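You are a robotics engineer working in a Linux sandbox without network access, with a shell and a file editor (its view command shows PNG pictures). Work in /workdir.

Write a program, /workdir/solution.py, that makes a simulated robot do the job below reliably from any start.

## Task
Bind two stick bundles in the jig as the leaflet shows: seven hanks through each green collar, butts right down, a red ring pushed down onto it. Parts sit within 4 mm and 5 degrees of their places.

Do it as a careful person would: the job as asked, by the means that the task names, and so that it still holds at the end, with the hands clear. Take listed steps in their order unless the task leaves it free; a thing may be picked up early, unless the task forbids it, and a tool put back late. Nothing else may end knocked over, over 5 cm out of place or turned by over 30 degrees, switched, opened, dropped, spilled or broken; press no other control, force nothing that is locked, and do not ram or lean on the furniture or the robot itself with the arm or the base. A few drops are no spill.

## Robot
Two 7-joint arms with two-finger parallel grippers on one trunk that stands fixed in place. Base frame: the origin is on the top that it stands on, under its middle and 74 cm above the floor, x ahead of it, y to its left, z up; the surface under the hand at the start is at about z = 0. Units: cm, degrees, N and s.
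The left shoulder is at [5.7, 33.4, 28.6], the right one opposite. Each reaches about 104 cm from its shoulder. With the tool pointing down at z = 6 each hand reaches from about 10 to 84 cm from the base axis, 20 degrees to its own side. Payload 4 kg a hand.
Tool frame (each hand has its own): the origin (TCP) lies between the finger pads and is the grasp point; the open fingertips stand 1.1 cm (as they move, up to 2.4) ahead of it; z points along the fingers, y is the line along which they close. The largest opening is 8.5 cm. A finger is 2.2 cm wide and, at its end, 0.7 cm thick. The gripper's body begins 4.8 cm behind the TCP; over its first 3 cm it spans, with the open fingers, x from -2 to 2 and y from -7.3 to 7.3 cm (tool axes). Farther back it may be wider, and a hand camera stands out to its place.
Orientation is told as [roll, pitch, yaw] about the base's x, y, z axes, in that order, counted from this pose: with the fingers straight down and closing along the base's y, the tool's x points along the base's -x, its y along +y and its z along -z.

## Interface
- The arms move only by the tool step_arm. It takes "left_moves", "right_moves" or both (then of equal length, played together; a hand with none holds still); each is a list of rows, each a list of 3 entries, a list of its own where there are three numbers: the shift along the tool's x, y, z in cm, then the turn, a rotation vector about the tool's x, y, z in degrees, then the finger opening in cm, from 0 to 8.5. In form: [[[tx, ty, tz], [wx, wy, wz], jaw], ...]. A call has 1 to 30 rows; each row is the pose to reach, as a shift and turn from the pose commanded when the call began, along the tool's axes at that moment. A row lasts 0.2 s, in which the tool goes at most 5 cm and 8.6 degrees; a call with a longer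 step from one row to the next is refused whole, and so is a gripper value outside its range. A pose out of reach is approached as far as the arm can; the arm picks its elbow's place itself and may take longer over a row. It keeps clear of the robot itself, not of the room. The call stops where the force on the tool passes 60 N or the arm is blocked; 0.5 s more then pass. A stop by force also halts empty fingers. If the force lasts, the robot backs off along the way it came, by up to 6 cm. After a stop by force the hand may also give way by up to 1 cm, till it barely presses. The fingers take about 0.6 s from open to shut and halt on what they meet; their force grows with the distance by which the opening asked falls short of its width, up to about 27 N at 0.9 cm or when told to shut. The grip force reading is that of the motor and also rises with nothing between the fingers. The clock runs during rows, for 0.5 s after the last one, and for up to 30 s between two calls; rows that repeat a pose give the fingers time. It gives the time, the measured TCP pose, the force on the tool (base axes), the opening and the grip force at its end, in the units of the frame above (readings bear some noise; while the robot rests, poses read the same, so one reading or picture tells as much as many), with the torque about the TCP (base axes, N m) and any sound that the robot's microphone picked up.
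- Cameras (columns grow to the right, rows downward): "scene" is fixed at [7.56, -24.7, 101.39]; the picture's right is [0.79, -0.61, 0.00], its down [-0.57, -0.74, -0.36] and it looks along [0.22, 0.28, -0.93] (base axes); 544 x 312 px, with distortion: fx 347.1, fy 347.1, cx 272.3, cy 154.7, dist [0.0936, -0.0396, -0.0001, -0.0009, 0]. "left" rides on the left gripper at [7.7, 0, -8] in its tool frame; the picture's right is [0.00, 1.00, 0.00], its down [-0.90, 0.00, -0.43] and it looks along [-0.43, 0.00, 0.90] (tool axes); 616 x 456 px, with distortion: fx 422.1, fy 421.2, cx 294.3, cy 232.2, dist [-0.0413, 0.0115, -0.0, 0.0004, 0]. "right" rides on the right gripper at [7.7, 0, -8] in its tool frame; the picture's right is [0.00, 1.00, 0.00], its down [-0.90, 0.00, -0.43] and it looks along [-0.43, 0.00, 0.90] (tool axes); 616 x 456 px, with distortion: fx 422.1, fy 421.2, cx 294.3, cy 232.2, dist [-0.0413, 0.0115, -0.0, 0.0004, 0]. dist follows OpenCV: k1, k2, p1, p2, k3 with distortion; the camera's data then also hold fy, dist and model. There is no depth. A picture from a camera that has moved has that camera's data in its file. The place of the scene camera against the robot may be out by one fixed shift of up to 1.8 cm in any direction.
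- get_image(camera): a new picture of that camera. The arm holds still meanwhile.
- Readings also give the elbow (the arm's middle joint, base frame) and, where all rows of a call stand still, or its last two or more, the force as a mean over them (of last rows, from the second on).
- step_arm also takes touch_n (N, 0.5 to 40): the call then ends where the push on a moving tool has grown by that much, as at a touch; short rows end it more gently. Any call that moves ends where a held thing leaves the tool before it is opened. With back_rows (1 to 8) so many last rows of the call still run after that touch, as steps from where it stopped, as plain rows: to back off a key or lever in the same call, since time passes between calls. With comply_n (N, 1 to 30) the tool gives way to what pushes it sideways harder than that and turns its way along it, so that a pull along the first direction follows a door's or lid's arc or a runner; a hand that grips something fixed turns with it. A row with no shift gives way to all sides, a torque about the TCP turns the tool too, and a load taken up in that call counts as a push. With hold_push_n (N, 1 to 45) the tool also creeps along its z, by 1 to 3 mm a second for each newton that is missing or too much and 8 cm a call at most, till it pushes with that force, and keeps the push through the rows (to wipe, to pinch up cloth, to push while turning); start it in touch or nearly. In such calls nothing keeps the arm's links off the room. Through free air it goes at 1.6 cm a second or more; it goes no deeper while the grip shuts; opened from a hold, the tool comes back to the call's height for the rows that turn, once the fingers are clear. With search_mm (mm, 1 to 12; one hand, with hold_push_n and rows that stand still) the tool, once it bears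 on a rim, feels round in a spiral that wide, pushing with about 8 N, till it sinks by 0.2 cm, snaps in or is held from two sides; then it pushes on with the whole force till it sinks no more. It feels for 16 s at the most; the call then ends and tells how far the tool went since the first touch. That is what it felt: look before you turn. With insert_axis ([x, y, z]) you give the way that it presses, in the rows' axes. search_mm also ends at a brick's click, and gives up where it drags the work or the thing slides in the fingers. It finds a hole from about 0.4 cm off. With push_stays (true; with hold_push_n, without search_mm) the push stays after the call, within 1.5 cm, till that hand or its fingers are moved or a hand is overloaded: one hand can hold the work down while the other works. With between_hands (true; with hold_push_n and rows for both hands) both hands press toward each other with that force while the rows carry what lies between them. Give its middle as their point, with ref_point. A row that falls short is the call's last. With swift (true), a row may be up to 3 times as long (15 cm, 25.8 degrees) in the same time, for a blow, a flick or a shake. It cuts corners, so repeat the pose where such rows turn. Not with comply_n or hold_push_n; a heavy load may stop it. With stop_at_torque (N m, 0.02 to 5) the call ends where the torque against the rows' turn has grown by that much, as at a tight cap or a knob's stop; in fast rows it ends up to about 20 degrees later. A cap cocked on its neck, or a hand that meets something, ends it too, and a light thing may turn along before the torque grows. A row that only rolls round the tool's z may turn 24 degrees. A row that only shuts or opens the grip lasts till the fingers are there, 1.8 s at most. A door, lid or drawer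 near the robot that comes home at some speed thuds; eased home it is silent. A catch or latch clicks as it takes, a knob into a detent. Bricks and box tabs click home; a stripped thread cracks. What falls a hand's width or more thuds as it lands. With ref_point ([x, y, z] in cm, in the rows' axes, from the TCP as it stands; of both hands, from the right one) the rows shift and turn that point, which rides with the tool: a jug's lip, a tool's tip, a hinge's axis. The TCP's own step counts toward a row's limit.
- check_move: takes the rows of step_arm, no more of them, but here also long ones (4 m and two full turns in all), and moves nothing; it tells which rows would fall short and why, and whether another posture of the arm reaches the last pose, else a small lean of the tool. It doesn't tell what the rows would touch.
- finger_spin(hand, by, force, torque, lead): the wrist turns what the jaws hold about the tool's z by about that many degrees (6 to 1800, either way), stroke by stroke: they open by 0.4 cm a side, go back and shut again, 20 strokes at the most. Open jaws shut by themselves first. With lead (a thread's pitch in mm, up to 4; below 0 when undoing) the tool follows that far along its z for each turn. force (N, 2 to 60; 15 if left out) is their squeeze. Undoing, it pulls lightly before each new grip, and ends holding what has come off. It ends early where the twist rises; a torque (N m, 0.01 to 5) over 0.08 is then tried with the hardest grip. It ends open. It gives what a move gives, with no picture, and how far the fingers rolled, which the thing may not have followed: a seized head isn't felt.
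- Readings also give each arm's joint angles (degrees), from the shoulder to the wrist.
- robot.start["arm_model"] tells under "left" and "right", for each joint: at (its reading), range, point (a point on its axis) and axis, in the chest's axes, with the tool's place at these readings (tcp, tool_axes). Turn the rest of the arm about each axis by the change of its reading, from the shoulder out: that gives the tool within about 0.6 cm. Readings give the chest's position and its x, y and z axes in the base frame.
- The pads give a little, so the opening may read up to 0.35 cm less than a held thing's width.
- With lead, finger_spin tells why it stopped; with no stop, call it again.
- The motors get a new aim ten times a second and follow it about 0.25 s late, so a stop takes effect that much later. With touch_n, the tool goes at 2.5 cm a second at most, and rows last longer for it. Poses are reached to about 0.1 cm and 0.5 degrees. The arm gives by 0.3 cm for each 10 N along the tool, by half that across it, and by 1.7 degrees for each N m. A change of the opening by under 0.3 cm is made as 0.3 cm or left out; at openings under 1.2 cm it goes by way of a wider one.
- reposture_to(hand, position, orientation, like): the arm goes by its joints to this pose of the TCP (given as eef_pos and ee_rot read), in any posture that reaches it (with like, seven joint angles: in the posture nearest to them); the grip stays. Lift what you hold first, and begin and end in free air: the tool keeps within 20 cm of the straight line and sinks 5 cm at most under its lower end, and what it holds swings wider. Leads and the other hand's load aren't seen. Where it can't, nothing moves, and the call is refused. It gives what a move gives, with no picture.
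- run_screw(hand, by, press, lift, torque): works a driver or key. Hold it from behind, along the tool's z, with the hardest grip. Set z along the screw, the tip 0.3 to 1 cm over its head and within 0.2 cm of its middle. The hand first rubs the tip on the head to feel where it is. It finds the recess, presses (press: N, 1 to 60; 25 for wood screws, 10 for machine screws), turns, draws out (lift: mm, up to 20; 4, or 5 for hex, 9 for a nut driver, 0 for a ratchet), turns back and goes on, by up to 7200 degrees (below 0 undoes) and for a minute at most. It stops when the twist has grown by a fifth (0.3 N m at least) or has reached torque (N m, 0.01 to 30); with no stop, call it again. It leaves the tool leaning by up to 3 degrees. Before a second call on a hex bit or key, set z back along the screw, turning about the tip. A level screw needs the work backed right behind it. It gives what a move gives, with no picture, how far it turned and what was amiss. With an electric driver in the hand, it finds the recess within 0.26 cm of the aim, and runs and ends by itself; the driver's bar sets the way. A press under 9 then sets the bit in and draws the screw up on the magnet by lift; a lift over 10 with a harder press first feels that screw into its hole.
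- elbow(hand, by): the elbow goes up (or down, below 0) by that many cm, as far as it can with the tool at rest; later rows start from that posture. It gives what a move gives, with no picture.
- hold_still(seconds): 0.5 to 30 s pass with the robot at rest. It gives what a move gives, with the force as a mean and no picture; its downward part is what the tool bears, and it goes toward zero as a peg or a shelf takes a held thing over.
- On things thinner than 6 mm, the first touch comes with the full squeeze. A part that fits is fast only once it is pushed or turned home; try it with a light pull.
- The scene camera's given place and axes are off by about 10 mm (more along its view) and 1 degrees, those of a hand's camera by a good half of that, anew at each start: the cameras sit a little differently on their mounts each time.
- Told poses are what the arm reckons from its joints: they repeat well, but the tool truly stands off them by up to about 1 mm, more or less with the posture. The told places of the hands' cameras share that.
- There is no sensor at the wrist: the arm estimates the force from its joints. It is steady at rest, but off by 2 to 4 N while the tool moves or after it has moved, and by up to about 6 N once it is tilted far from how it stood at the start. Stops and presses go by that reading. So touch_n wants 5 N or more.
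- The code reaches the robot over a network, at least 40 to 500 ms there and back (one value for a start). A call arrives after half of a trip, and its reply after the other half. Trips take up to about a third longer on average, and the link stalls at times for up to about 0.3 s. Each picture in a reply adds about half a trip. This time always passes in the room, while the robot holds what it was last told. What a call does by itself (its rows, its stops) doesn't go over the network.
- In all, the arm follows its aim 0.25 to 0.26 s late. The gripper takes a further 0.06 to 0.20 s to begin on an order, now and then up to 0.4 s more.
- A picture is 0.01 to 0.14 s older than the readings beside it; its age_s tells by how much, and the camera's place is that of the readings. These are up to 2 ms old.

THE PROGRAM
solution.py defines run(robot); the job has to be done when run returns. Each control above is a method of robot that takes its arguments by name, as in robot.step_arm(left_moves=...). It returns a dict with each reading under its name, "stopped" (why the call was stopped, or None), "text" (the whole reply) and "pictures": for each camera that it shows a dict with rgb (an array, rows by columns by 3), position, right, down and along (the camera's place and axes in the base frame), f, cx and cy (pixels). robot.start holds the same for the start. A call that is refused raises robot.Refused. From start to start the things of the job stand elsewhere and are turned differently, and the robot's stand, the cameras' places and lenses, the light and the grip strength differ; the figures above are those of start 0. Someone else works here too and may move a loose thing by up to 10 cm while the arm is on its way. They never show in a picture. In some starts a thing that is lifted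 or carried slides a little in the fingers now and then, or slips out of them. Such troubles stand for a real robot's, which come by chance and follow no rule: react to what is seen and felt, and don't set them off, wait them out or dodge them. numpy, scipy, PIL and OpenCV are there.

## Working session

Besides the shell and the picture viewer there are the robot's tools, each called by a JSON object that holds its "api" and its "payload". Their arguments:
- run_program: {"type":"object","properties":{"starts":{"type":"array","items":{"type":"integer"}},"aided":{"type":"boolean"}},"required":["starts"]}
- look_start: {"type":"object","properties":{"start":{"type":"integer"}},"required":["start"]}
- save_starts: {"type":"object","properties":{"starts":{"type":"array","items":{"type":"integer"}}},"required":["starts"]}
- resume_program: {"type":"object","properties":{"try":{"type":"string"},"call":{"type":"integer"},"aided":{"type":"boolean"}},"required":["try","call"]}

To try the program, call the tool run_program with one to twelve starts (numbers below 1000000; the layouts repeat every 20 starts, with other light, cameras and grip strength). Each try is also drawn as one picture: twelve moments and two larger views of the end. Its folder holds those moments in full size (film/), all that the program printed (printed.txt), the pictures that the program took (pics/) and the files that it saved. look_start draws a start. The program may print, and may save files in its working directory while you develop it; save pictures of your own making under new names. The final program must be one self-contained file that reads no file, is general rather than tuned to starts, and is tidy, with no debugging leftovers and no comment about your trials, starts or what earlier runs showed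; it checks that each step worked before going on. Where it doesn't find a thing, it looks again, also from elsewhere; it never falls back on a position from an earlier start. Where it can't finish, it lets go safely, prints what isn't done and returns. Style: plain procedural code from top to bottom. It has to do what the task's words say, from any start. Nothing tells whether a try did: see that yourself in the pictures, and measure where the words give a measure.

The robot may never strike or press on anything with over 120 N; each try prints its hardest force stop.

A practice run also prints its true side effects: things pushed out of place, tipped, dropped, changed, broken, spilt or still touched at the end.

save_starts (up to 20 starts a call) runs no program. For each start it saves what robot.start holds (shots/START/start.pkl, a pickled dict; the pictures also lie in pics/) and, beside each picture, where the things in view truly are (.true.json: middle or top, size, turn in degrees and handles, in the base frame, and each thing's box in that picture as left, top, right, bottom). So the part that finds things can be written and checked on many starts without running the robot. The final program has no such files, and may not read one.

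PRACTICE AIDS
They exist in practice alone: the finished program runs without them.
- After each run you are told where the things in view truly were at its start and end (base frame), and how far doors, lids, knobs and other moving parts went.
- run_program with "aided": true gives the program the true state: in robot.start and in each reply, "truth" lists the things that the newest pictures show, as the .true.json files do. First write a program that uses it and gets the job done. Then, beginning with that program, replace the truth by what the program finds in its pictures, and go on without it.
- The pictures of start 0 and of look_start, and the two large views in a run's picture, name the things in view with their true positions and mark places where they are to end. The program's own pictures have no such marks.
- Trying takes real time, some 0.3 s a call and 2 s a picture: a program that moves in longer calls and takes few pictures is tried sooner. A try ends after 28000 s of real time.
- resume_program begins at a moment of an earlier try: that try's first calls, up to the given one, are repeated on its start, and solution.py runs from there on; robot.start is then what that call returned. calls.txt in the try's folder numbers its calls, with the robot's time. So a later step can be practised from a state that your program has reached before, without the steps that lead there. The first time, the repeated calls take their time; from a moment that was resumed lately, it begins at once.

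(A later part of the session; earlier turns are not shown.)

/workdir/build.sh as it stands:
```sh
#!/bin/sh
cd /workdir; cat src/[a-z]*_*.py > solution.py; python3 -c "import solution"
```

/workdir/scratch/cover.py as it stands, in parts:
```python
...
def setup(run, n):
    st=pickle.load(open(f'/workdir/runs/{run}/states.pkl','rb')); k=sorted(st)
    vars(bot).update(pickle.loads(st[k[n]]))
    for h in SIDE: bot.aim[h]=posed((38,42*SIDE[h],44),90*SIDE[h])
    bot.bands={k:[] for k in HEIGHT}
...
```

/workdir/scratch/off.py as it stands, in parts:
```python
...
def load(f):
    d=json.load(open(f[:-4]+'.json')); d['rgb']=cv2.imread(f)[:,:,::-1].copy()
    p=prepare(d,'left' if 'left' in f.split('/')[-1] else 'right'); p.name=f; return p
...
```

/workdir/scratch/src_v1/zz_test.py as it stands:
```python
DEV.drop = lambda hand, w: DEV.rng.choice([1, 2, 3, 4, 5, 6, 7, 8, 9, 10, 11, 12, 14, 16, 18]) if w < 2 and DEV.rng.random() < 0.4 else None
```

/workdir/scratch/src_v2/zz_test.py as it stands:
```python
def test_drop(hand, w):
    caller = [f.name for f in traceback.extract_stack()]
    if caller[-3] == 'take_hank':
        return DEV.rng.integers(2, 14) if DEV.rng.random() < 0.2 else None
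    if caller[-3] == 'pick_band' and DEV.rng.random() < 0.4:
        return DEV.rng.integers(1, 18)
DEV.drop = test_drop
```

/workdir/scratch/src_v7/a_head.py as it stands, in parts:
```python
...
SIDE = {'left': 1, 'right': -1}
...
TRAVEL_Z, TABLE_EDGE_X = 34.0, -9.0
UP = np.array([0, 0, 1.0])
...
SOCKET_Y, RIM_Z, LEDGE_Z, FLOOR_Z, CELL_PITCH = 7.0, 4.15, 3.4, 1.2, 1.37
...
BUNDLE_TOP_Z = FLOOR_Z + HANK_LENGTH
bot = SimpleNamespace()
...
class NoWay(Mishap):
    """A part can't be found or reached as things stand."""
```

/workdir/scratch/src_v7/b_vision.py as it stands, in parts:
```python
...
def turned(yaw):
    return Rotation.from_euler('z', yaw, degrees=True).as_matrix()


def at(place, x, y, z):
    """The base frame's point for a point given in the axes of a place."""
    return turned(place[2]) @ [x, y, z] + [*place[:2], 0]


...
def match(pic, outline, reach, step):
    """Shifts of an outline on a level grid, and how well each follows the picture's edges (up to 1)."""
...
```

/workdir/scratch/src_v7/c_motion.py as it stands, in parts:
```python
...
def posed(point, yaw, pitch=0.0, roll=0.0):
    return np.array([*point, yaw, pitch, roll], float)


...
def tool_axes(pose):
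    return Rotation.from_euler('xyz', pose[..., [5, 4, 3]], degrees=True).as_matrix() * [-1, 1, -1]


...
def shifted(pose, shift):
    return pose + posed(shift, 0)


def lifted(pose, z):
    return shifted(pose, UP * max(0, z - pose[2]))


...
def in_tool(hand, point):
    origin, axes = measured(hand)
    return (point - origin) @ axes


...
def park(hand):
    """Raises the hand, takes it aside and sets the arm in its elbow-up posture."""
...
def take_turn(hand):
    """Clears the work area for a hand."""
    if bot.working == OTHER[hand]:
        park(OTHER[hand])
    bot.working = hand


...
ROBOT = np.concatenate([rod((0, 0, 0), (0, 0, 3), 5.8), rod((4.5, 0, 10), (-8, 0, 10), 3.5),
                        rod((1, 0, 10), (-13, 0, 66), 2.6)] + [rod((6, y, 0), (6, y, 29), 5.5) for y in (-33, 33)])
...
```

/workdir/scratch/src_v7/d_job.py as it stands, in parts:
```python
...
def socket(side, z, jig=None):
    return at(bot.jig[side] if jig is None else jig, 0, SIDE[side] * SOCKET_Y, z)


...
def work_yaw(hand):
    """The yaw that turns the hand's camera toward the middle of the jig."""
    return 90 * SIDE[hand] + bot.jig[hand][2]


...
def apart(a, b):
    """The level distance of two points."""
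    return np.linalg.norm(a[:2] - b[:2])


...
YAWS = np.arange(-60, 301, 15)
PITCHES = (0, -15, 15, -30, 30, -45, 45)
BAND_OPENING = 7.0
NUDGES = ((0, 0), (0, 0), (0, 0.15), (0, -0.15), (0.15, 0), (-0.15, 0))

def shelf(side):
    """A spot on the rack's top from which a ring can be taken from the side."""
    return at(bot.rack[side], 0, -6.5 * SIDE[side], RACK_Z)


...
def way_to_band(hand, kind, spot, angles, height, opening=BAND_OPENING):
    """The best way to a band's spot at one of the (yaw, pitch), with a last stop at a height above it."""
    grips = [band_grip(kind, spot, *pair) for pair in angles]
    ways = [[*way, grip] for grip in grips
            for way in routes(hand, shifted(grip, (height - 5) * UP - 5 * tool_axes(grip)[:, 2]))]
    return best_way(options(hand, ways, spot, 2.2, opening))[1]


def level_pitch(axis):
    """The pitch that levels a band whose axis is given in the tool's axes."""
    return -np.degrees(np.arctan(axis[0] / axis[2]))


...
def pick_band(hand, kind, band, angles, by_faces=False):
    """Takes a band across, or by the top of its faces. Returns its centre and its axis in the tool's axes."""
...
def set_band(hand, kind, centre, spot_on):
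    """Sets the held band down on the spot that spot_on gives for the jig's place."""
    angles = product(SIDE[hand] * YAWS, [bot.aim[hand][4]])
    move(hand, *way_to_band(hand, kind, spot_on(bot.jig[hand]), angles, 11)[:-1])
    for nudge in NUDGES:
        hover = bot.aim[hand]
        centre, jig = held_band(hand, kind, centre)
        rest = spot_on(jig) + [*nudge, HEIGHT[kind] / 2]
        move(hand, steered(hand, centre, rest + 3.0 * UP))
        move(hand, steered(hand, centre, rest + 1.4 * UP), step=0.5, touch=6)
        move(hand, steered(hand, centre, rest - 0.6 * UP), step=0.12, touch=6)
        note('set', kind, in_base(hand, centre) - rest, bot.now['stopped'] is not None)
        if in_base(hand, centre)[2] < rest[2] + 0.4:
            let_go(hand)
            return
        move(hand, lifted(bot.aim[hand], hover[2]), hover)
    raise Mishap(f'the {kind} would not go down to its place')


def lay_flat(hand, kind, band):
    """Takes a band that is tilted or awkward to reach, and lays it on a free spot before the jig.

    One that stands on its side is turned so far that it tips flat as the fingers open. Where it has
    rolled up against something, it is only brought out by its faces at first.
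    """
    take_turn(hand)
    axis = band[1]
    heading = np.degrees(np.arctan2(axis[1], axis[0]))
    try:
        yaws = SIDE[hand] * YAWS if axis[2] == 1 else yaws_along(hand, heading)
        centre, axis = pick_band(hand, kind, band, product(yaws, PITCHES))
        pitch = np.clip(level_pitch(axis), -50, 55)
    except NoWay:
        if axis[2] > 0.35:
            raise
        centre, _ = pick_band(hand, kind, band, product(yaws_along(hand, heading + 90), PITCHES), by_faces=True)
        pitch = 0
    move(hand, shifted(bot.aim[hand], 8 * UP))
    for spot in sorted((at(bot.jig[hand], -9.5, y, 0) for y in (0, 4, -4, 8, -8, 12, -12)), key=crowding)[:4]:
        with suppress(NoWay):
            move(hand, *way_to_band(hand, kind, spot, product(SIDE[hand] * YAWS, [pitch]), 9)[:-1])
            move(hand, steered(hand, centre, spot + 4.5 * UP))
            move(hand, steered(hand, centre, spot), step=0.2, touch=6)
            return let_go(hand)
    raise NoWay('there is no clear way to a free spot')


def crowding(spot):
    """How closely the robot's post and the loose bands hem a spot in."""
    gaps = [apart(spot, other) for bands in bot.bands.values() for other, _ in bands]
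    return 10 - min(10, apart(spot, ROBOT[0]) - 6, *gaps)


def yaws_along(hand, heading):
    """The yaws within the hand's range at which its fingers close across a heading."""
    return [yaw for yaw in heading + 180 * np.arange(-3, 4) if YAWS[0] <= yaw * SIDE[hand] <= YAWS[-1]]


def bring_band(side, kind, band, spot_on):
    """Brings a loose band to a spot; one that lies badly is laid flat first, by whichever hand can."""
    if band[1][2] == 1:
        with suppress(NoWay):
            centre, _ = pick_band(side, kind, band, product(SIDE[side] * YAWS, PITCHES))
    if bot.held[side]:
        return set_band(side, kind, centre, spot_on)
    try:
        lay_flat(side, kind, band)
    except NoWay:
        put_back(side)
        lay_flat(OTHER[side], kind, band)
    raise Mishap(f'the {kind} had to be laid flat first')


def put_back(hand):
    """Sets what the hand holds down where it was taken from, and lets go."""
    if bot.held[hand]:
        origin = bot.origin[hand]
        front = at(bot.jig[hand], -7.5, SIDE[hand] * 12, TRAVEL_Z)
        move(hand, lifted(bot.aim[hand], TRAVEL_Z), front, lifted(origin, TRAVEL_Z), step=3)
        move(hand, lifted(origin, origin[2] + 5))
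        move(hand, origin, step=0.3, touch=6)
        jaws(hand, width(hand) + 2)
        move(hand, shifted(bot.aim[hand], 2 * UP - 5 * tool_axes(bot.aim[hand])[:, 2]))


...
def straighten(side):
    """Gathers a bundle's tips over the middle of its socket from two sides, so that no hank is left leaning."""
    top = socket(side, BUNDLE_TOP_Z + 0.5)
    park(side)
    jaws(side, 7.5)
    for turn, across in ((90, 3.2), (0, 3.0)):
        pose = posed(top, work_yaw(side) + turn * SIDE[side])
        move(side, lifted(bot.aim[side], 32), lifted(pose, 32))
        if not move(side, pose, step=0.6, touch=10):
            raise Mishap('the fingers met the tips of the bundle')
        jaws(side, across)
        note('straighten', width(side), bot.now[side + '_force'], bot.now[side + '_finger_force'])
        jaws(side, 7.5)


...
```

```bash
cd /workdir; python3 - <<'E'
def sub(p,*pairs):
    s=open(p).read()
    for old,new in pairs:
        assert s.count(old)==1,(old,s.count(old)); s=s.replace(old,new)
    open(p,'w').write(s)
s=open('src/d_job.py').read()
a=s.index('def lay_flat('); b=s.index('def crowding(')
s=s[:a]+'''def lay_down(hand, kind, centre, level):
    """Lays the held band on a free spot before the jig, as near to the pitch that levels it as there is room for.

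    One that is left aslant tips flat as the fingers open.
    """
    spots = sorted((at(bot.jig[hand], -9.5, y, 0) for y in (0, 4, -4, 8, -8, 12, -12)), key=crowding)[:4]
    pitches = dict.fromkeys(np.clip(level, -most, most + 5) for most in (50, 30, 15) if most > min(abs(level), 89) - 40)
    move(hand, shifted(bot.aim[hand], 8 * UP))
    for pitch, spot in product(pitches, spots):
        with suppress(NoWay):
            move(hand, *way_to_band(hand, kind, spot, product(SIDE[hand] * YAWS, [pitch]), 9)[:-1])
            move(hand, steered(hand, centre, spot + 4.5 * UP))
            move(hand, steered(hand, centre, spot), step=0.2, touch=6)
            return let_go(hand)
    raise NoWay('there is no clear way to a free spot')


def lay_flat(hand, kind, band):
    """Takes a band that is tilted or awkward to reach, and lays it down before the jig.

    Where it has rolled up against something, it is only brought out by its faces at first.
    """
    take_turn(hand)
    axis = band[1]
    heading = np.degrees(np.arctan2(axis[1], axis[0]))
    try:
        yaws = SIDE[hand] * YAWS if axis[2] == 1 else yaws_along(hand, heading)
        centre, axis = pick_band(hand, kind, band, product(yaws, PITCHES))
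        level = level_pitch(axis)
    except NoWay:
        if axis[2] > 0.35:
            raise
        centre, _ = pick_band(hand, kind, band, product(yaws_along(hand, heading + 90), PITCHES), by_faces=True)
        level = 0
    lay_down(hand, kind, centre, level)


'''+s[b:]
open('src/d_job.py','w').write(s)
sub('src/d_job.py',
('''    """Brings a loose band to a spot; one that lies badly is laid flat first, by whichever hand can."""
''','''    """Brings a loose band to a spot; one that lies badly is laid before the jig first, by whichever hand can."""
'''),
("""            centre, _ = pick_band(side, kind, band, product(SIDE[side] * YAWS, PITCHES))
    if bot.held[side]:
        return set_band(side, kind, centre, spot_on)
    try:
        lay_flat(side, kind, band)
""","""            centre, axis = pick_band(side, kind, band, product(SIDE[side] * YAWS, PITCHES))
            return set_band(side, kind, centre, spot_on)
    try:
        if bot.held[side]:
            lay_down(side, kind, centre, level_pitch(axis))
        else:
            lay_flat(side, kind, band)
"""),
("had to be laid flat first","had to be laid down first"),
("""        move(hand, lifted(bot.aim[hand], TRAVEL_Z), front, lifted(origin, TRAVEL_Z), step=3)
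""","""        if apart(origin, bot.aim[hand]) > 1:
            move(hand, lifted(bot.aim[hand], TRAVEL_Z), front, lifted(origin, TRAVEL_Z), step=3)
"""))
E
cat > scratch/chain.py <<'E'
import warnings; warnings.simplefilter('ignore')
exec(open('/workdir/scratch/cover.py').read().split("def one")[0])
def move(hand,*poses,**k):
    for p in poses: bot.aim[hand]=np.array([*p,*bot.aim[hand][len(p):]],float)
def steered(hand,c,t): return bot.aim[hand]
def let_go(hand): pass
def one(a):
    run,n,kind,x,y=a; setup(run,n)
    jig=bot.jig['left']; p=np.array([x,y,0.]); l=(p-[*jig[:2],0])@turned(jig[2])
    if abs(l[0])<6.2 and abs(l[1])<15.2 or l[0]>9: return ' '
    for s in SIDE:
        q=p-[*bot.rack[s][:2],0]
        if abs(q[0])<6.9 and abs(q[1])<12.2: return ' '
    if (np.linalg.norm(ROBOT[:,:3]-(p+2*UP),axis=1)-ROBOT[:,3]).min()<2.3: return ' '
    code='F'
    for k,hand in enumerate(('left','right') if y>jig[1] else ('right','left')):
        try: way=way_to_band(hand,kind,p,product(SIDE[hand]*YAWS,PITCHES),9)
        except NoWay: continue
        bot.aim[hand]=way[-1]; bot.held[hand]=4.7; code='X'
        if k==0:
            try: way_to_band(hand,kind,shelf(hand) if kind=='ring' else socket(hand,LEDGE_Z),product(SIDE[hand]*YAWS,[way[-1][4]]),11); return '.'
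            except NoWay: pass
        try: lay_down(hand,kind,0,way[-1][4]); return ('lo' if bot.aim[hand][4]==way[-1][4] else 'tu')[k]
        except NoWay: bot.held[hand]=0
    return code
if __name__=='__main__':
    for run in sys.argv[1:]:
        rows=[]
        xs=np.arange(34,-7,-4.); ys=np.arange(44,-45,-4.)
        for n,kind in ((4,'collar'),(-5,'ring')):
            with mp.Pool(os.cpu_count()) as P: r=P.map(one,[(run,n,kind,x,y) for x in xs for y in ys],chunksize=3)
            rows.append([''.join(v) for v in np.array(r).reshape(len(xs),-1)])
        print(run,'collar | ring')
        for x,a,b in zip(xs,*rows): print(f'{x:3.0f} {a} | {b}')
E
nproc; time OMP_NUM_THREADS=1 timeout 570 python3 scratch/chain.py 058_start254
```

```text
2
058_start254 collar | ring
 34 ..                   .. | ..                   ..
 30 .......        ........ | .......        ........
 26 ....................... | .......................
 22 ....................... | .......................
 18 ....................... | .......................
 14 ....................... | .......................
 10 ..   .............   .. | ..   .............   ..
  6 .    .....   .....    . | .    .....   .....    .
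  2 .X   ....o   o....   XX | .X   ....o   o....   X.
 -2 XXX.......   .......XXX | .XXl.....t   t.....lXX.
 -6 Xll.......   ........lX | .ll.......   ........l.
real	4m43.130s
user	9m3.880s
sys	0m0.202s
```

```bash
cd /workdir; grep -v "^ *#[0-9]" runs/058_start255/log.txt | awk '$1+0>95 && $1+0<225' | grep "held\|set \|MISHAP\|way\|pick" | cut -c1-110; echo; grep -v "^ *#[0-9]" runs/058_start253/log.txt | awk '$1+0>140 && $1+0<180' | grep "held\|set \|MISHAP\|way" | cut -c1-110
```

```text
 105.5 pick collar [ 19.05 -20.     1.4 ] [0. 0. 1.] [ 0.09 -0.33  0.  ] 0.93
 107.3 pick collar [ 19.14 -20.33   1.4 ] [0. 0. 1.] [ 0.   -0.15  0.  ] 0.87
 112.1 way right 44 4 13.0 [ 34.63 -15.39   7.07 -90.   -30.     0.  ] 3.62
 115.1 held collar [0.68 0.11 1.71] -0.54 0.98
 121.6 set collar [0.01 0.19 0.8 ] True
 123.2 held collar [0.72 0.13 1.67] 2.95 0.98
 129.6 set collar [0.03 0.15 0.84] True
 131.2 held collar [0.81 0.19 1.62] 2.02 0.98
 137.5 set collar [0.05 0.08 0.83] True
 139.2 held collar [0.82 0.16 1.58] 3.81 0.98
 145.9 set collar [0.04 0.09 1.09] True
 147.6 held collar [0.89 0.14 1.54] 1.16 0.98
 153.5 set collar [-0.07  0.04  1.03] True
 155.2 held collar [0.93 0.14 1.54] 0.43 0.98
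 161.4 set collar [0.03 0.04 1.04] True
 162.9 MISHAP seat_collar right the collar would not go down to its place
 202.9 way right 179 4 42.28 [  19.42  -19.56    3.61 -120.    -15.      0.  ] 1.85
 212.1 pick collar [ 19.27 -19.83   1.4 ] [0. 0. 1.] [-0.24 -0.35  0.  ] 0.91
 213.8 pick collar [ 19.03 -20.18   1.4 ] [0. 0. 1.] [-0.05 -0.09  0.  ] 0.77
 218.6 way right 54 4 13.0 [ 34.63 -15.68   7.01 -90.   -15.     0.  ] 3.14
 221.6 held collar [0.32 0.12 1.89] -0.18 0.92

 145.1 way left 75 4 13.0 [34.61 -2.    6.8  90.    0.    0.  ] 2.62
 147.9 held collar [0.17 0.03 1.59] -4.36 0.98
 153.5 set collar [-0.07 -0.09  1.06] True
 155.0 held collar [ 0.2  -0.14  1.7 ] -8.9 0.95
 161.4 set collar [ 0.04 -0.08  0.78] True
 163.1 held collar [ 0.36 -0.02  1.39] -8.6 0.98
 170.3 set collar [-0.04 -0.15  0.23] True
```

```bash
cd /workdir; cat > scratch/t.py <<'E'
import warnings; warnings.simplefilter('ignore')
exec(open('/workdir/scratch/off.py').read())
R=[]
for f in sorted(glob.glob('/workdir/runs/05[258]*/log.txt')):
    run=f.split('/')[-2]; n=None; S={s['n']:s for s in pickle.load(open(f'/workdir/runs/{run}/shots.pkl','rb'))}
    for l in open(f):
        m=re.match(r' *#(\d+) pic',l)
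        if m: n=int(m.group(1))
        m=re.match(r' *([\d.]+) held (ring|collar) \[(.*)\] (\S+) (\S+)',l)
        if m and S[n]['truth']:
            s=S[n]; bot.now=s['now']; h=s['camera']; est=np.array([float(x) for x in m.group(3).split()])
            T=[in_tool(h,np.array(t['centre'])) for t in s['truth'] if m.group(2) in t['name']]
            if not T: continue
            t=min(T,key=np.linalg.norm); pitch=bot.now[h+'_ee_rot'][1]
            if np.linalg.norm(t)<4: R.append((m.group(2),round(pitch/15)*15,run[-3:],est,t,pitch))
for k in sorted({r[:2] for r in R}):
    rr=[r for r in R if r[:2]==k]
    e=np.array([(r[3]-r[4])@tool_axes(posed((0,0,0),0,r[5])).T for r in rr])
    print(k,len(rr),'err mean',e.mean(0),'sd',e.std(0),'true',np.mean([r[4] for r in rr],0),np.std([r[4] for r in rr],0))
for r in R:
    if r[2] in('255','253') and r[0]=='collar': print(r[2],r[1],r[3],r[4])
E
python3 scratch/t.py
```

```text
('collar', -30) 2 err mean [0.02 0.15 0.19] sd [0.09 0.05 0.09] true [ 0.84 -0.07  2.09] [0.16 0.02 0.15]
('collar', -15) 13 err mean [-0.01 -0.    0.09] sd [0.1  0.09 0.08] true [0.22 0.01 2.22] [0.15 0.03 0.1 ]
('collar', 0) 9 err mean [-0.11 -0.02  0.2 ] sd [0.16 0.13 0.16] true [-0.06  0.02  2.01] [0.13 0.04 0.14]
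('ring', -45) 1 err mean [ 0.23 -0.13 -0.06] sd [0. 0. 0.] true [ 0.83 -0.02  1.9 ] [0. 0. 0.]
('ring', -30) 9 err mean [ 0.35 -0.02 -0.1 ] sd [0.11 0.13 0.11] true [0.68 0.01 1.99] [0.2  0.06 0.12]
('ring', -15) 12 err mean [ 0.12  0.02 -0.06] sd [0.14 0.1  0.07] true [ 0.2  -0.    1.95] [0.12 0.04 0.05]
('ring', 0) 2 err mean [0.08 0.11 0.05] sd [0.04 0.1  0.02] true [0.03 0.02 1.76] [0.03 0.05 0.01]
('ring', 60) 22 err mean [0.02 0.05 0.07] sd [0.12 0.13 0.12] true [-0.91 -0.01  1.71] [0.06 0.05 0.09]
253 0 [0.17 0.03 1.59] [-0.11  0.    2.08]
253 0 [ 0.2  -0.14  1.7 ] [-0.05  0.02  2.06]
253 0 [ 0.36 -0.02  1.39] [0.22 0.06 1.64]
255 0 [-0.05 -0.07  2.13] [0.07 0.05 2.1 ]
```

```bash
cd /workdir; python3 - <<'E'
def sub(p,*pairs):
    s=open(p).read()
    for old,new in pairs:
        assert s.count(old)==1,(old,s.count(old)); s=s.replace(old,new)
    open(p,'w').write(s)
sub('src/d_job.py',
("NUDGES = ((0, 0), (0, 0), (0, 0.15), (0, -0.15), (0.15, 0), (-0.15, 0))","NUDGES = np.array([(0, 0), (0, 0), (0, 1), (0, -1), (1, 0), (-1, 0)])"),
("""    for nudge in NUDGES:
        hover""","""    for nudge in 0.3 * NUDGES:
        hover"""),
("""    for nudge in NUDGES:
        start""","""    for nudge in 0.15 * NUDGES:
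        start"""))
E
grep -n "#51[0-9] " runs/058_start254/log.txt | cut -c1-110; python3 scratch/resume.py 058_start254 519 "take_bearings('right')\nattempt(fit_ring,'right')\nattempt(straighten,'right')\npark('right')" 2>/dev/null; ./build.sh
```

```text
617:       #510 step left t1159.6 [38.04, 41.99, 43.96] [0.0, 0.0, 90.2] F[0.2, 0.2, -0.6] w7.51 q[ -8   3   8
618:       #511 repo left t1161.0 [38.04, 41.99, 43.96] [0.0, 0.0, 90.2] F[0.3, 0.2, -0.5] w7.51 q[ -8   3   8
619:       #512 step right t1163.6 [6.32, -12.59, 37.02] [0.0, -14.9, -120.0] F[0.0, -0.2, -2.9] w7.03 q[-24 -
620:       #513 repo right t1168.8 [37.99, -42.01, 44.05] [0.1, 0.3, -90.3] F[-0.4, 1.5, -0.7] w7.03 q[-17   3
621:       #514 step right t1170.3 [37.97, -42.02, 44.06] [-0.1, 0.0, -90.0] F[-1.2, -0.1, -1.1] w8.51 q[-17  
622:       #515 step right t1171.5 [37.97, -42.02, 44.05] [-0.1, 0.0, -90.0] F[-1.3, 0.0, -1.1] w8.51 q[-17   
623:       #516 repo right t1172.6 [37.97, -42.02, 44.05] [-0.1, 0.0, -90.0] F[-1.3, -0.1, -1.3] w8.51 q[-17  
624:       #517 step right t1176.1 [40.19, -15.97, 34.05] [0.0, 62.2, -59.9] F[-2.3, 0.5, -1.2] w8.51 q[-14  3
625:       #518 step right t1177.7 [40.21, -15.96, 25.0] [0.1, 62.4, -60.0] F[-0.8, 0.0, 1.5] w8.51 q[-14  39 
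626:       #519 pic right
```

{"api": "resume_program", "payload": {"try": "058_start254", "call": 519, "aided": true}}

```text
start 254: the program ran to its end; ended at 1437 s after 110 calls; force stops 0; side effects: none; picture: runs/059_start254/film.png
truly, at the start (base frame, cm): palm stick hank middle [42.6, 34.5, 13.3], turned -90.0 degrees; palm stick hank middle [42.6, 29.5, 13.3], turned -90.0 degrees; palm stick hank middle [42.6, 24.5, 13.3], turned -90.0 degrees; palm stick hank middle [42.6, 19.5, 13.3], turned -90.0 degrees; palm stick hank middle [37.6, 32.0, 13.3], turned -90.0 degrees; palm stick hank middle [37.6, 27.0, 13.3], turned -90.0 degrees; palm stick hank middle [37.6, 22.0, 13.3], turned -90.0 degrees; green raffia collar middle [14.1, 10.4, 1.4], turned 4.0 degrees; red raffia ring middle [20.1, 29.0, 0.8], turned -149.0 degrees; palm stick hank middle [42.6, -17.5, 13.3], turned -90.0 degrees; palm stick hank middle [42.6, -22.5, 13.3], turned -90.0 degrees; palm stick hank middle [42.6, -27.5, 13.3], turned -90.0 degrees; palm stick hank middle [42.6, -32.5, 13.3], turned -90.0 degrees; palm stick hank middle [37.6, -20.0, 13.3], turned -90.0 degrees; palm stick hank middle [37.6, -25.0, 13.3], turned -90.0 degrees; palm stick hank middle [37.6, -30.0, 13.3], turned -90.0 degrees
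truly, at the end (base frame, cm): palm stick hank middle [33.3, 8.7, 13.7], turned -90.0 degrees; palm stick hank middle [34.5, 9.4, 13.7], turned -90.0 degrees; palm stick hank middle [35.7, 8.7, 13.7], turned -91.0 degrees; palm stick hank middle [34.5, 8.0, 13.7], turned -90.0 degrees; palm stick hank middle [33.3, 7.3, 13.7], turned -90.0 degrees; palm stick hank middle [34.5, 6.6, 13.7], turned -89.0 degrees; palm stick hank middle [35.6, 7.3, 13.7], turned -90.0 degrees; palm stick hank middle [34.5, -6.0, 13.7], turned -90.0 degrees; palm stick hank middle [33.2, -6.7, 13.7], turned -90.0 degrees; palm stick hank middle [35.6, -5.4, 13.7], turned -90.0 degrees; palm stick hank middle [34.5, -4.6, 13.7], turned -90.0 degrees; palm stick hank middle [33.3, -5.3, 13.7], turned -90.0 degrees; green raffia collar middle [34.5, -6.0, 4.8], turned -60.0 degrees; red raffia ring middle [34.5, -6.0, 7.0], turned -180.0 degrees; broom bundle middle [36.4, 59.0, 1.2], turned -90.0 degrees; broom bundle middle [41.2, 59.0, 1.2], turned -90.0 degrees
```

```bash
cd /workdir; d=$(ls -d runs/059* | tail -1); grep -v "^ *#[0-9]" $d/log.txt | grep -v "refine\|level\|collar\|band " | cut -c1-140 | head -30; grep -c "heard" $d/log.txt
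```

```text
       # state 519 fit_ring ('right',)
1189.8 ring height 5.35 0.0
1210.0 way right 22 4 42.28 [ -3.44  -9.52   2.71  45.   -45.     0.  ] 5.64
1236.2 pick ring [-2.84 -8.92  0.8 ] [0. 0. 1.] [0.17 0.11 0.  ] 0.97
1238.4 pick ring [-2.67 -8.82  0.8 ] [0. 0. 1.] [-0.04 -0.03  0.  ] 0.96
1245.5 way right 3 4 34.0 [ 24.31   0.93   2.82  15.   -30.     0.  ] 9.82
1260.7 MISHAP fit_ring right the ring had to be laid down first
1280.5 ring height 16.25 0.04
1300.9 way right 193 4 42.28 [ 24.89   1.21   2.55 -30.     0.     0.  ] 1.61
1325.9 pick ring [24.89  1.21  0.8 ] [0. 0. 1.] [-0.03  0.05  0.  ] 1.0
1328.2 pick ring [24.86  1.26  0.8 ] [0. 0. 1.] [ 0.02 -0.04  0.  ] 1.0
1333.6 way right 50 4 34.0 [ 39.37 -18.43   6.55 -90.     0.     0.  ] 5.31
1339.4 held ring [-0.07 -0.06  1.78] -0.95 0.96
1348.4 set ring [ 0.02  0.03 -0.06] True
1359.1 way right 9 4 44.0 [ 39.37 -19.49   6.41 -89.97  62.     0.  ] 9.35
1363.8 pick ring [ 39.37 -18.43   4.8 ] [0. 0. 1.] [0.03 0.11 0.  ] 1.0
1366.1 pick ring [ 39.4  -18.32   4.8 ] [0. 0. 1.] [-0.01  0.04  0.  ] 0.79
1375.0 held ring [-0.84  0.03  1.68] 1.75 0.98
1395.1 thread 0.4 120 True [ -0.02   0.01 -18.99] [-1.2, 0.0, 0.1]
1399.2 ring down [0.01 0.02 0.18] True
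1402.7 ring height 6.35 0.99
       # state 616 straighten ('right',)
1419.6 straighten 3.15 [-0.7, 2.5, -1.0] 0.1
1429.6 straighten 3.0 [0.0, 2.7, 1.1] 0.1
0
```

```bash
cd /workdir; python3 - <<'E'
def sub(p,*pairs):
    s=open(p).read()
    for old,new in pairs:
        assert s.count(old)==1,(old,s.count(old)); s=s.replace(old,new)
    open(p,'w').write(s)
sub('src/d_job.py',
("""    top = socket(side, BUNDLE_TOP_Z + 0.5)
    park(side)
""","""    top, other_sides = socket(side, BUNDLE_TOP_Z + 0.5), (0, -60, 60)[bot.setbacks % 3]
    park(side)
"""),
("work_yaw(side) + turn * SIDE[side])\n        move(side, lifted(bot.aim[side], 32)","work_yaw(side) + (turn + other_sides) * SIDE[side])\n        move(side, lifted(bot.aim[side], 32)"))
E
python3 scratch/resume.py 058_start254 644 "for side in ('right','left'):\n    take_turn(side)\n    for n in (1,2):\n        bot.setbacks=n; straighten(side)\nfor h in SIDE:\n    take_turn(h); jaws(h,8.5); park(h); ring_on_bundle(h,COLLAR_TOP_Z)\npark(bot.working)" 2>/dev/null; ./build.sh
```

```text
(no output)
```

{"api": "resume_program", "payload": {"try": "058_start254", "call": 644, "aided": true}}

```text
start 254: the program ran to its end; ended at 1634 s after 63 calls; force stops 0; side effects: none; picture: runs/060_start254/film.png
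truly, at the start (base frame, cm): palm stick hank middle [42.6, 34.5, 13.3], turned -90.0 degrees; palm stick hank middle [42.6, 29.5, 13.3], turned -90.0 degrees; palm stick hank middle [42.6, 24.5, 13.3], turned -90.0 degrees; palm stick hank middle [42.6, 19.5, 13.3], turned -90.0 degrees; palm stick hank middle [37.6, 32.0, 13.3], turned -90.0 degrees; palm stick hank middle [37.6, 27.0, 13.3], turned -90.0 degrees; palm stick hank middle [37.6, 22.0, 13.3], turned -90.0 degrees; green raffia collar middle [14.1, 10.4, 1.4], turned 4.0 degrees; red raffia ring middle [20.1, 29.0, 0.8], turned -149.0 degrees; palm stick hank middle [42.6, -17.5, 13.3], turned -90.0 degrees; palm stick hank middle [42.6, -22.5, 13.3], turned -90.0 degrees; palm stick hank middle [42.6, -27.5, 13.3], turned -90.0 degrees; palm stick hank middle [42.6, -32.5, 13.3], turned -90.0 degrees; palm stick hank middle [37.6, -20.0, 13.3], turned -90.0 degrees; palm stick hank middle [37.6, -25.0, 13.3], turned -90.0 degrees; palm stick hank middle [37.6, -30.0, 13.3], turned -90.0 degrees
truly, at the end (base frame, cm): palm stick hank middle [33.3, 8.7, 13.7], turned -90.0 degrees; palm stick hank middle [34.6, 9.3, 13.7], turned -90.0 degrees; palm stick hank middle [35.6, 8.8, 13.7], turned -91.0 degrees; palm stick hank middle [34.5, 8.0, 13.7], turned -90.0 degrees; palm stick hank middle [35.7, 7.3, 13.7], turned -90.0 degrees; green raffia collar middle [34.5, 8.0, 4.8], turned 4.0 degrees; red raffia ring middle [34.5, 8.0, 7.0], turned -60.0 degrees; palm stick hank middle [34.5, -6.0, 13.7], turned -90.0 degrees; palm stick hank middle [35.8, -6.8, 13.7], turned 120.0 degrees; palm stick hank middle [34.5, -7.4, 13.7], turned -90.0 degrees; palm stick hank middle [33.2, -6.8, 13.7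], turned -89.0 degrees; palm stick hank middle [35.8, -5.2, 13.7], turned -90.0 degrees; palm stick hank middle [34.4, -4.5, 13.7], turned -90.0 degrees; palm stick hank middle [33.2, -5.1, 13.7], turned -89.0 degrees; green raffia collar middle [34.5, -6.0, 4.8], turned -59.0 degrees; red raffia ring middle [31.9, -25.5, 0.8], turned -70.0 degrees
```

```bash
cd /workdir; d=$(ls -d runs/060* | tail -1); grep -v "^ *#[0-9]" $d/log.txt | grep -v "refine" | cut -c1-140 | head -20; rm src/zz_test.py; ./build.sh; rm -rf scratch/src_v7; cp -r src scratch/src_v7
```

```text
1481.0 ASTRAY right 70.33
1494.3 straighten 3.18 [0.4, 1.9, -0.3] 0.0
1504.3 straighten 3.03 [-1.2, 2.7, -1.7] 0.2
1522.1 straighten 3.15 [-0.8, 0.7, -0.5] 0.1
1532.5 straighten 2.96 [0.3, 0.7, -1.5] 0.0
1555.5 straighten 3.15 [0.3, 0.0, 0.6] 0.1
1566.1 straighten 3.0 [-0.3, -0.3, 0.9] 0.1
1582.7 straighten 3.26 [-0.2, 0.4, 1.1] 0.2
1593.0 straighten 2.96 [-0.3, 0.3, 0.9] 0.0
1611.3 ring height 6.65 0.93
1627.8 ring height 5.35 0.0
```

```bash
cd /workdir; sed -n '640,650p' runs/058_start254/calls.txt | tr '\n' ';'; echo; grep "#6\(3[89]\|4[0-5]\) " runs/058_start254/log.txt | cut -c1-130; d=$(ls -d runs/060* | tail -1); head -7 $d/log.txt | cut -c1-130; python3 - <<'E'
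import re
calls={int(l.split()[0]):l.split() for l in open('/workdir/runs/058_start254/calls.txt')}
bad=None
for l in open('/workdir/runs/058_start254/log.txt'):
    m=re.match(r' *#(\d+) \w+ \w+ t([\d.]+)',l)
    if m and abs(float(calls[int(m.group(1))][1])-float(m.group(2)))>.15: bad=int(m.group(1)); print('first mismatch',l[:60],calls[bad]); break
print(len(calls), [c for c in calls.values() if len(c)>4][:5])
E
```

```text
640 1481.4 s step_arm;641 1485.1 s step_arm;642 1486.6 s step_arm;643 1489.2 s step_arm;644 1489.6 s get_image;645 1491.9 s step_arm;646 1495.2 s reposture_to;647 1496.5 s step_arm;648 1501.3 s step_arm;649 1504.4 s step_arm;650 1505.9 s step_arm;
       #638 step right t1470.8 [34.91, -6.73, 26.81] [-0.2, 63.7, -60.2] F[-0.9, 1.1, 0.5] w4.85 q[-11  34 -20 107 -47  78 138] e[
       #639 step right t1474.0 [34.93, -6.73, 25.23] [0.4, 69.0, -59.6] F[0.1, -1.3, 0.2] w4.85 q[-12  39 -20 108 -49  78 143] e[ 
       #640 step right t1481.4 [34.89, -6.75, 9.17] [0.5, 69.0, -59.6] F[-1.5, -0.5, 0.3] w4.85 q[-10  60 -17 108 -48  65 159] e[ 
       #641 step right t1485.1 [34.94, -6.78, 8.46] [0.9, 69.3, -59.1] F[-0.5, 0.0, -0.5] w4.74 q[-11  62 -18 107 -48  65 159] e[ 
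       #642 step right t1486.6 [34.94, -6.78, 8.46] [-0.4, 69.2, -60.3] F[-1.3, 0.1, -2.0] w8.51 q[-10  61 -17 107 -48  65 159] e[
       #643 step right t1489.2 [40.21, -16.03, 14.09] [0.3, 62.1, -59.7] F[-0.7, -2.0, -1.8] w8.51 q[-16  51 -12  99 -39  78 150] 
       #644 pic right
       #645 step right t1491.9 [40.22, -16.08, 36.97] [0.4, 61.7, -59.6] F[0.6, 1.1, -0.8] w8.51 q[-18  30 -15  87 -42 102 128] e[
       #645 step right t1481.0 [37.86, -11.89, 57.56] [-0.1, 52.4, -60.3] F[-2.4, -0.4, 0.7] w8.47 q[-15  21 -26  55 -46 118  91] 
1481.0 ASTRAY right 70.33
       #646 repo right t1485.0 [37.93, -42.02, 44.05] [0.2, 0.0, -90.0] F[-0.4, 1.9, -0.3] w8.51 q[-22   3  -7  79   0  98 106] e[
       #647 step right t1486.3 [37.97, -41.98, 44.02] [0.1, 0.0, -90.0] F[-0.3, 1.9, -0.3] w7.47 q[-22   3  -7  79   0  98 106] e[
       #648 step right t1489.8 [34.36, -5.87, 32.04] [0.1, 0.0, -119.8] F[0.2, 1.9, 0.2] w7.51 q[ 19  14 -32  90   8  78   8] e[ 1
       #649 step right t1492.8 [34.39, -5.89, 26.75] [0.1, 0.0, -119.8] F[0.4, 2.1, -0.2] w7.47 q[ 19  17 -32  97   9  69   7] e[ 
       #650 step right t1494.3 [34.4, -5.89, 26.73] [0.1, 0.1, -119.8] F[0.4, 1.9, -0.3] w3.18 q[ 19  17 -32  97   9  69   7] e[ 1
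657 []
```

```bash
cd /workdir; ls runs/060_start254/film runs/060_start254/pics | tr '\n' ' '; paste <(sed -n '583,644p' runs/058_start254/calls.txt) <(sed -n '583,644p' runs/060_start254/calls.txt) | awk 'NR%6==1{print $1,$2,"|",$5,$6}' | tr '\n' ';'; python3 - <<'E'
import glob,cv2,numpy as np
fs=sorted(glob.glob('/workdir/runs/060_start254/film/*'))
ims=[]
for f in (fs[0],fs[-3],fs[-2],fs[-1]):
    im=cv2.imread(f); cv2.putText(im,f.split('/')[-1],(5,20),0,.6,(0,255,255),2); ims.append(im)
cv2.imwrite('/workdir/scratch/a.png',np.vstack([np.hstack(ims[:2]),np.hstack(ims[2:])]))
E
```

```text
runs/060_start254/film: 00_1178s.png 01_1242s.png 02_1242s.png 03_1321s.png 04_1321s.png 05_1406s.png 06_1406s.png 07_1481s.png 08_1481s.png 09_1561s.png 10_1561s.png 11_1634s.png  runs/060_start254/pics: 707_right.json 707_right.png 762_left.json 762_left.png 770_right.json 770_right.png 583 1339.5 | 583 1339.5;589 1356.0 | 589 1356.1;595 1366.3 | 595 1366.5;601 1374.2 | 601 1374.3;607 1382.4 | 607 1382.2;613 1414.7 | 613 1413.4;619 1427.3 | 619 1425.7;625 1443.8 | 625 1443.4;631 1451.7 | 631 1450.5;637 1463.8 | 637 1462.8;643 1489.2 | 643 1478.2;
```

View /workdir/scratch/a.png

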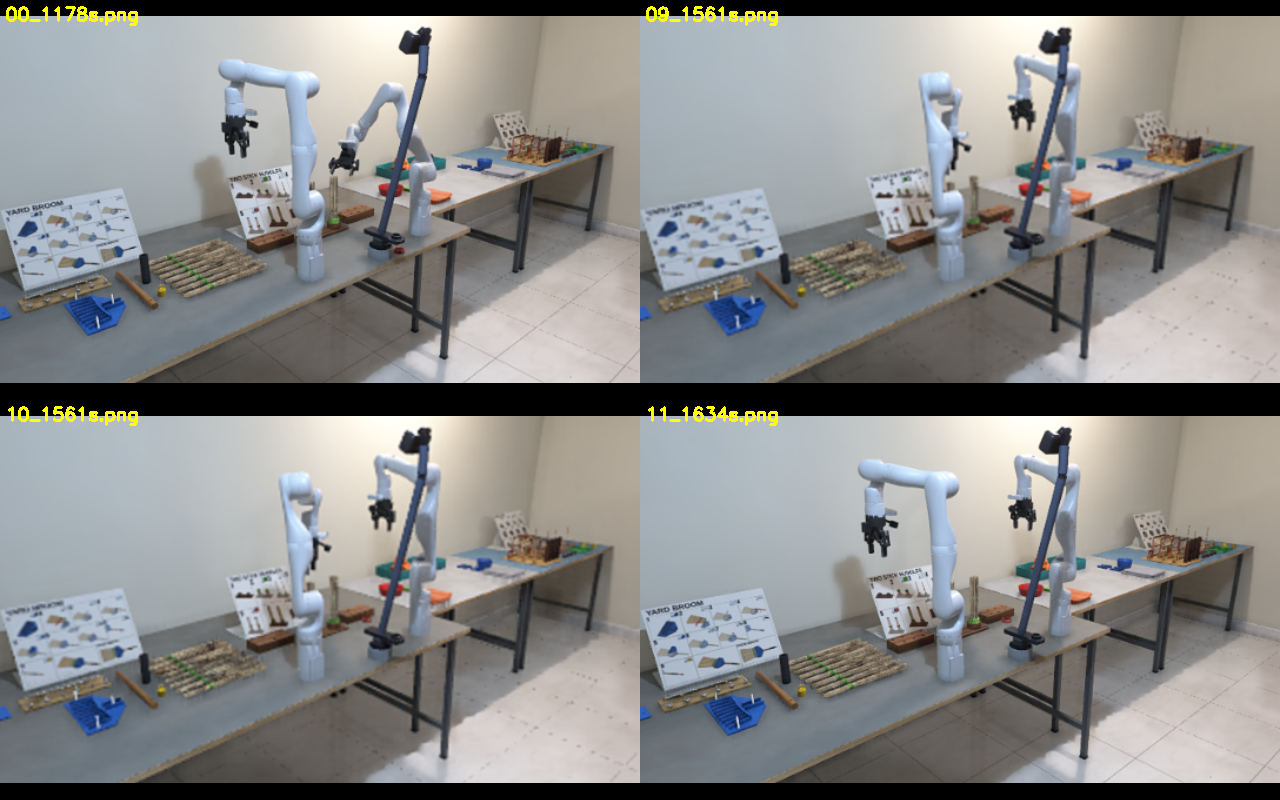

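```bash
cd /workdir; python3 - <<'E'
import glob,cv2,numpy as np
fs=sorted(glob.glob('/workdir/runs/060_start254/film/*'))
ims=[]
for f in (fs[5],fs[7],fs[11]):
    im=cv2.resize(cv2.imread(f)[130:270,290:430],None,fx=3,fy=3,interpolation=cv2.INTER_CUBIC); cv2.putText(im,f.split('/')[-1],(5,20),0,.6,(0,255,255),2); ims.append(im)
cv2.imwrite('/workdir/scratch/a.png',np.hstack(ims))
E
```

```text
(no output)
```

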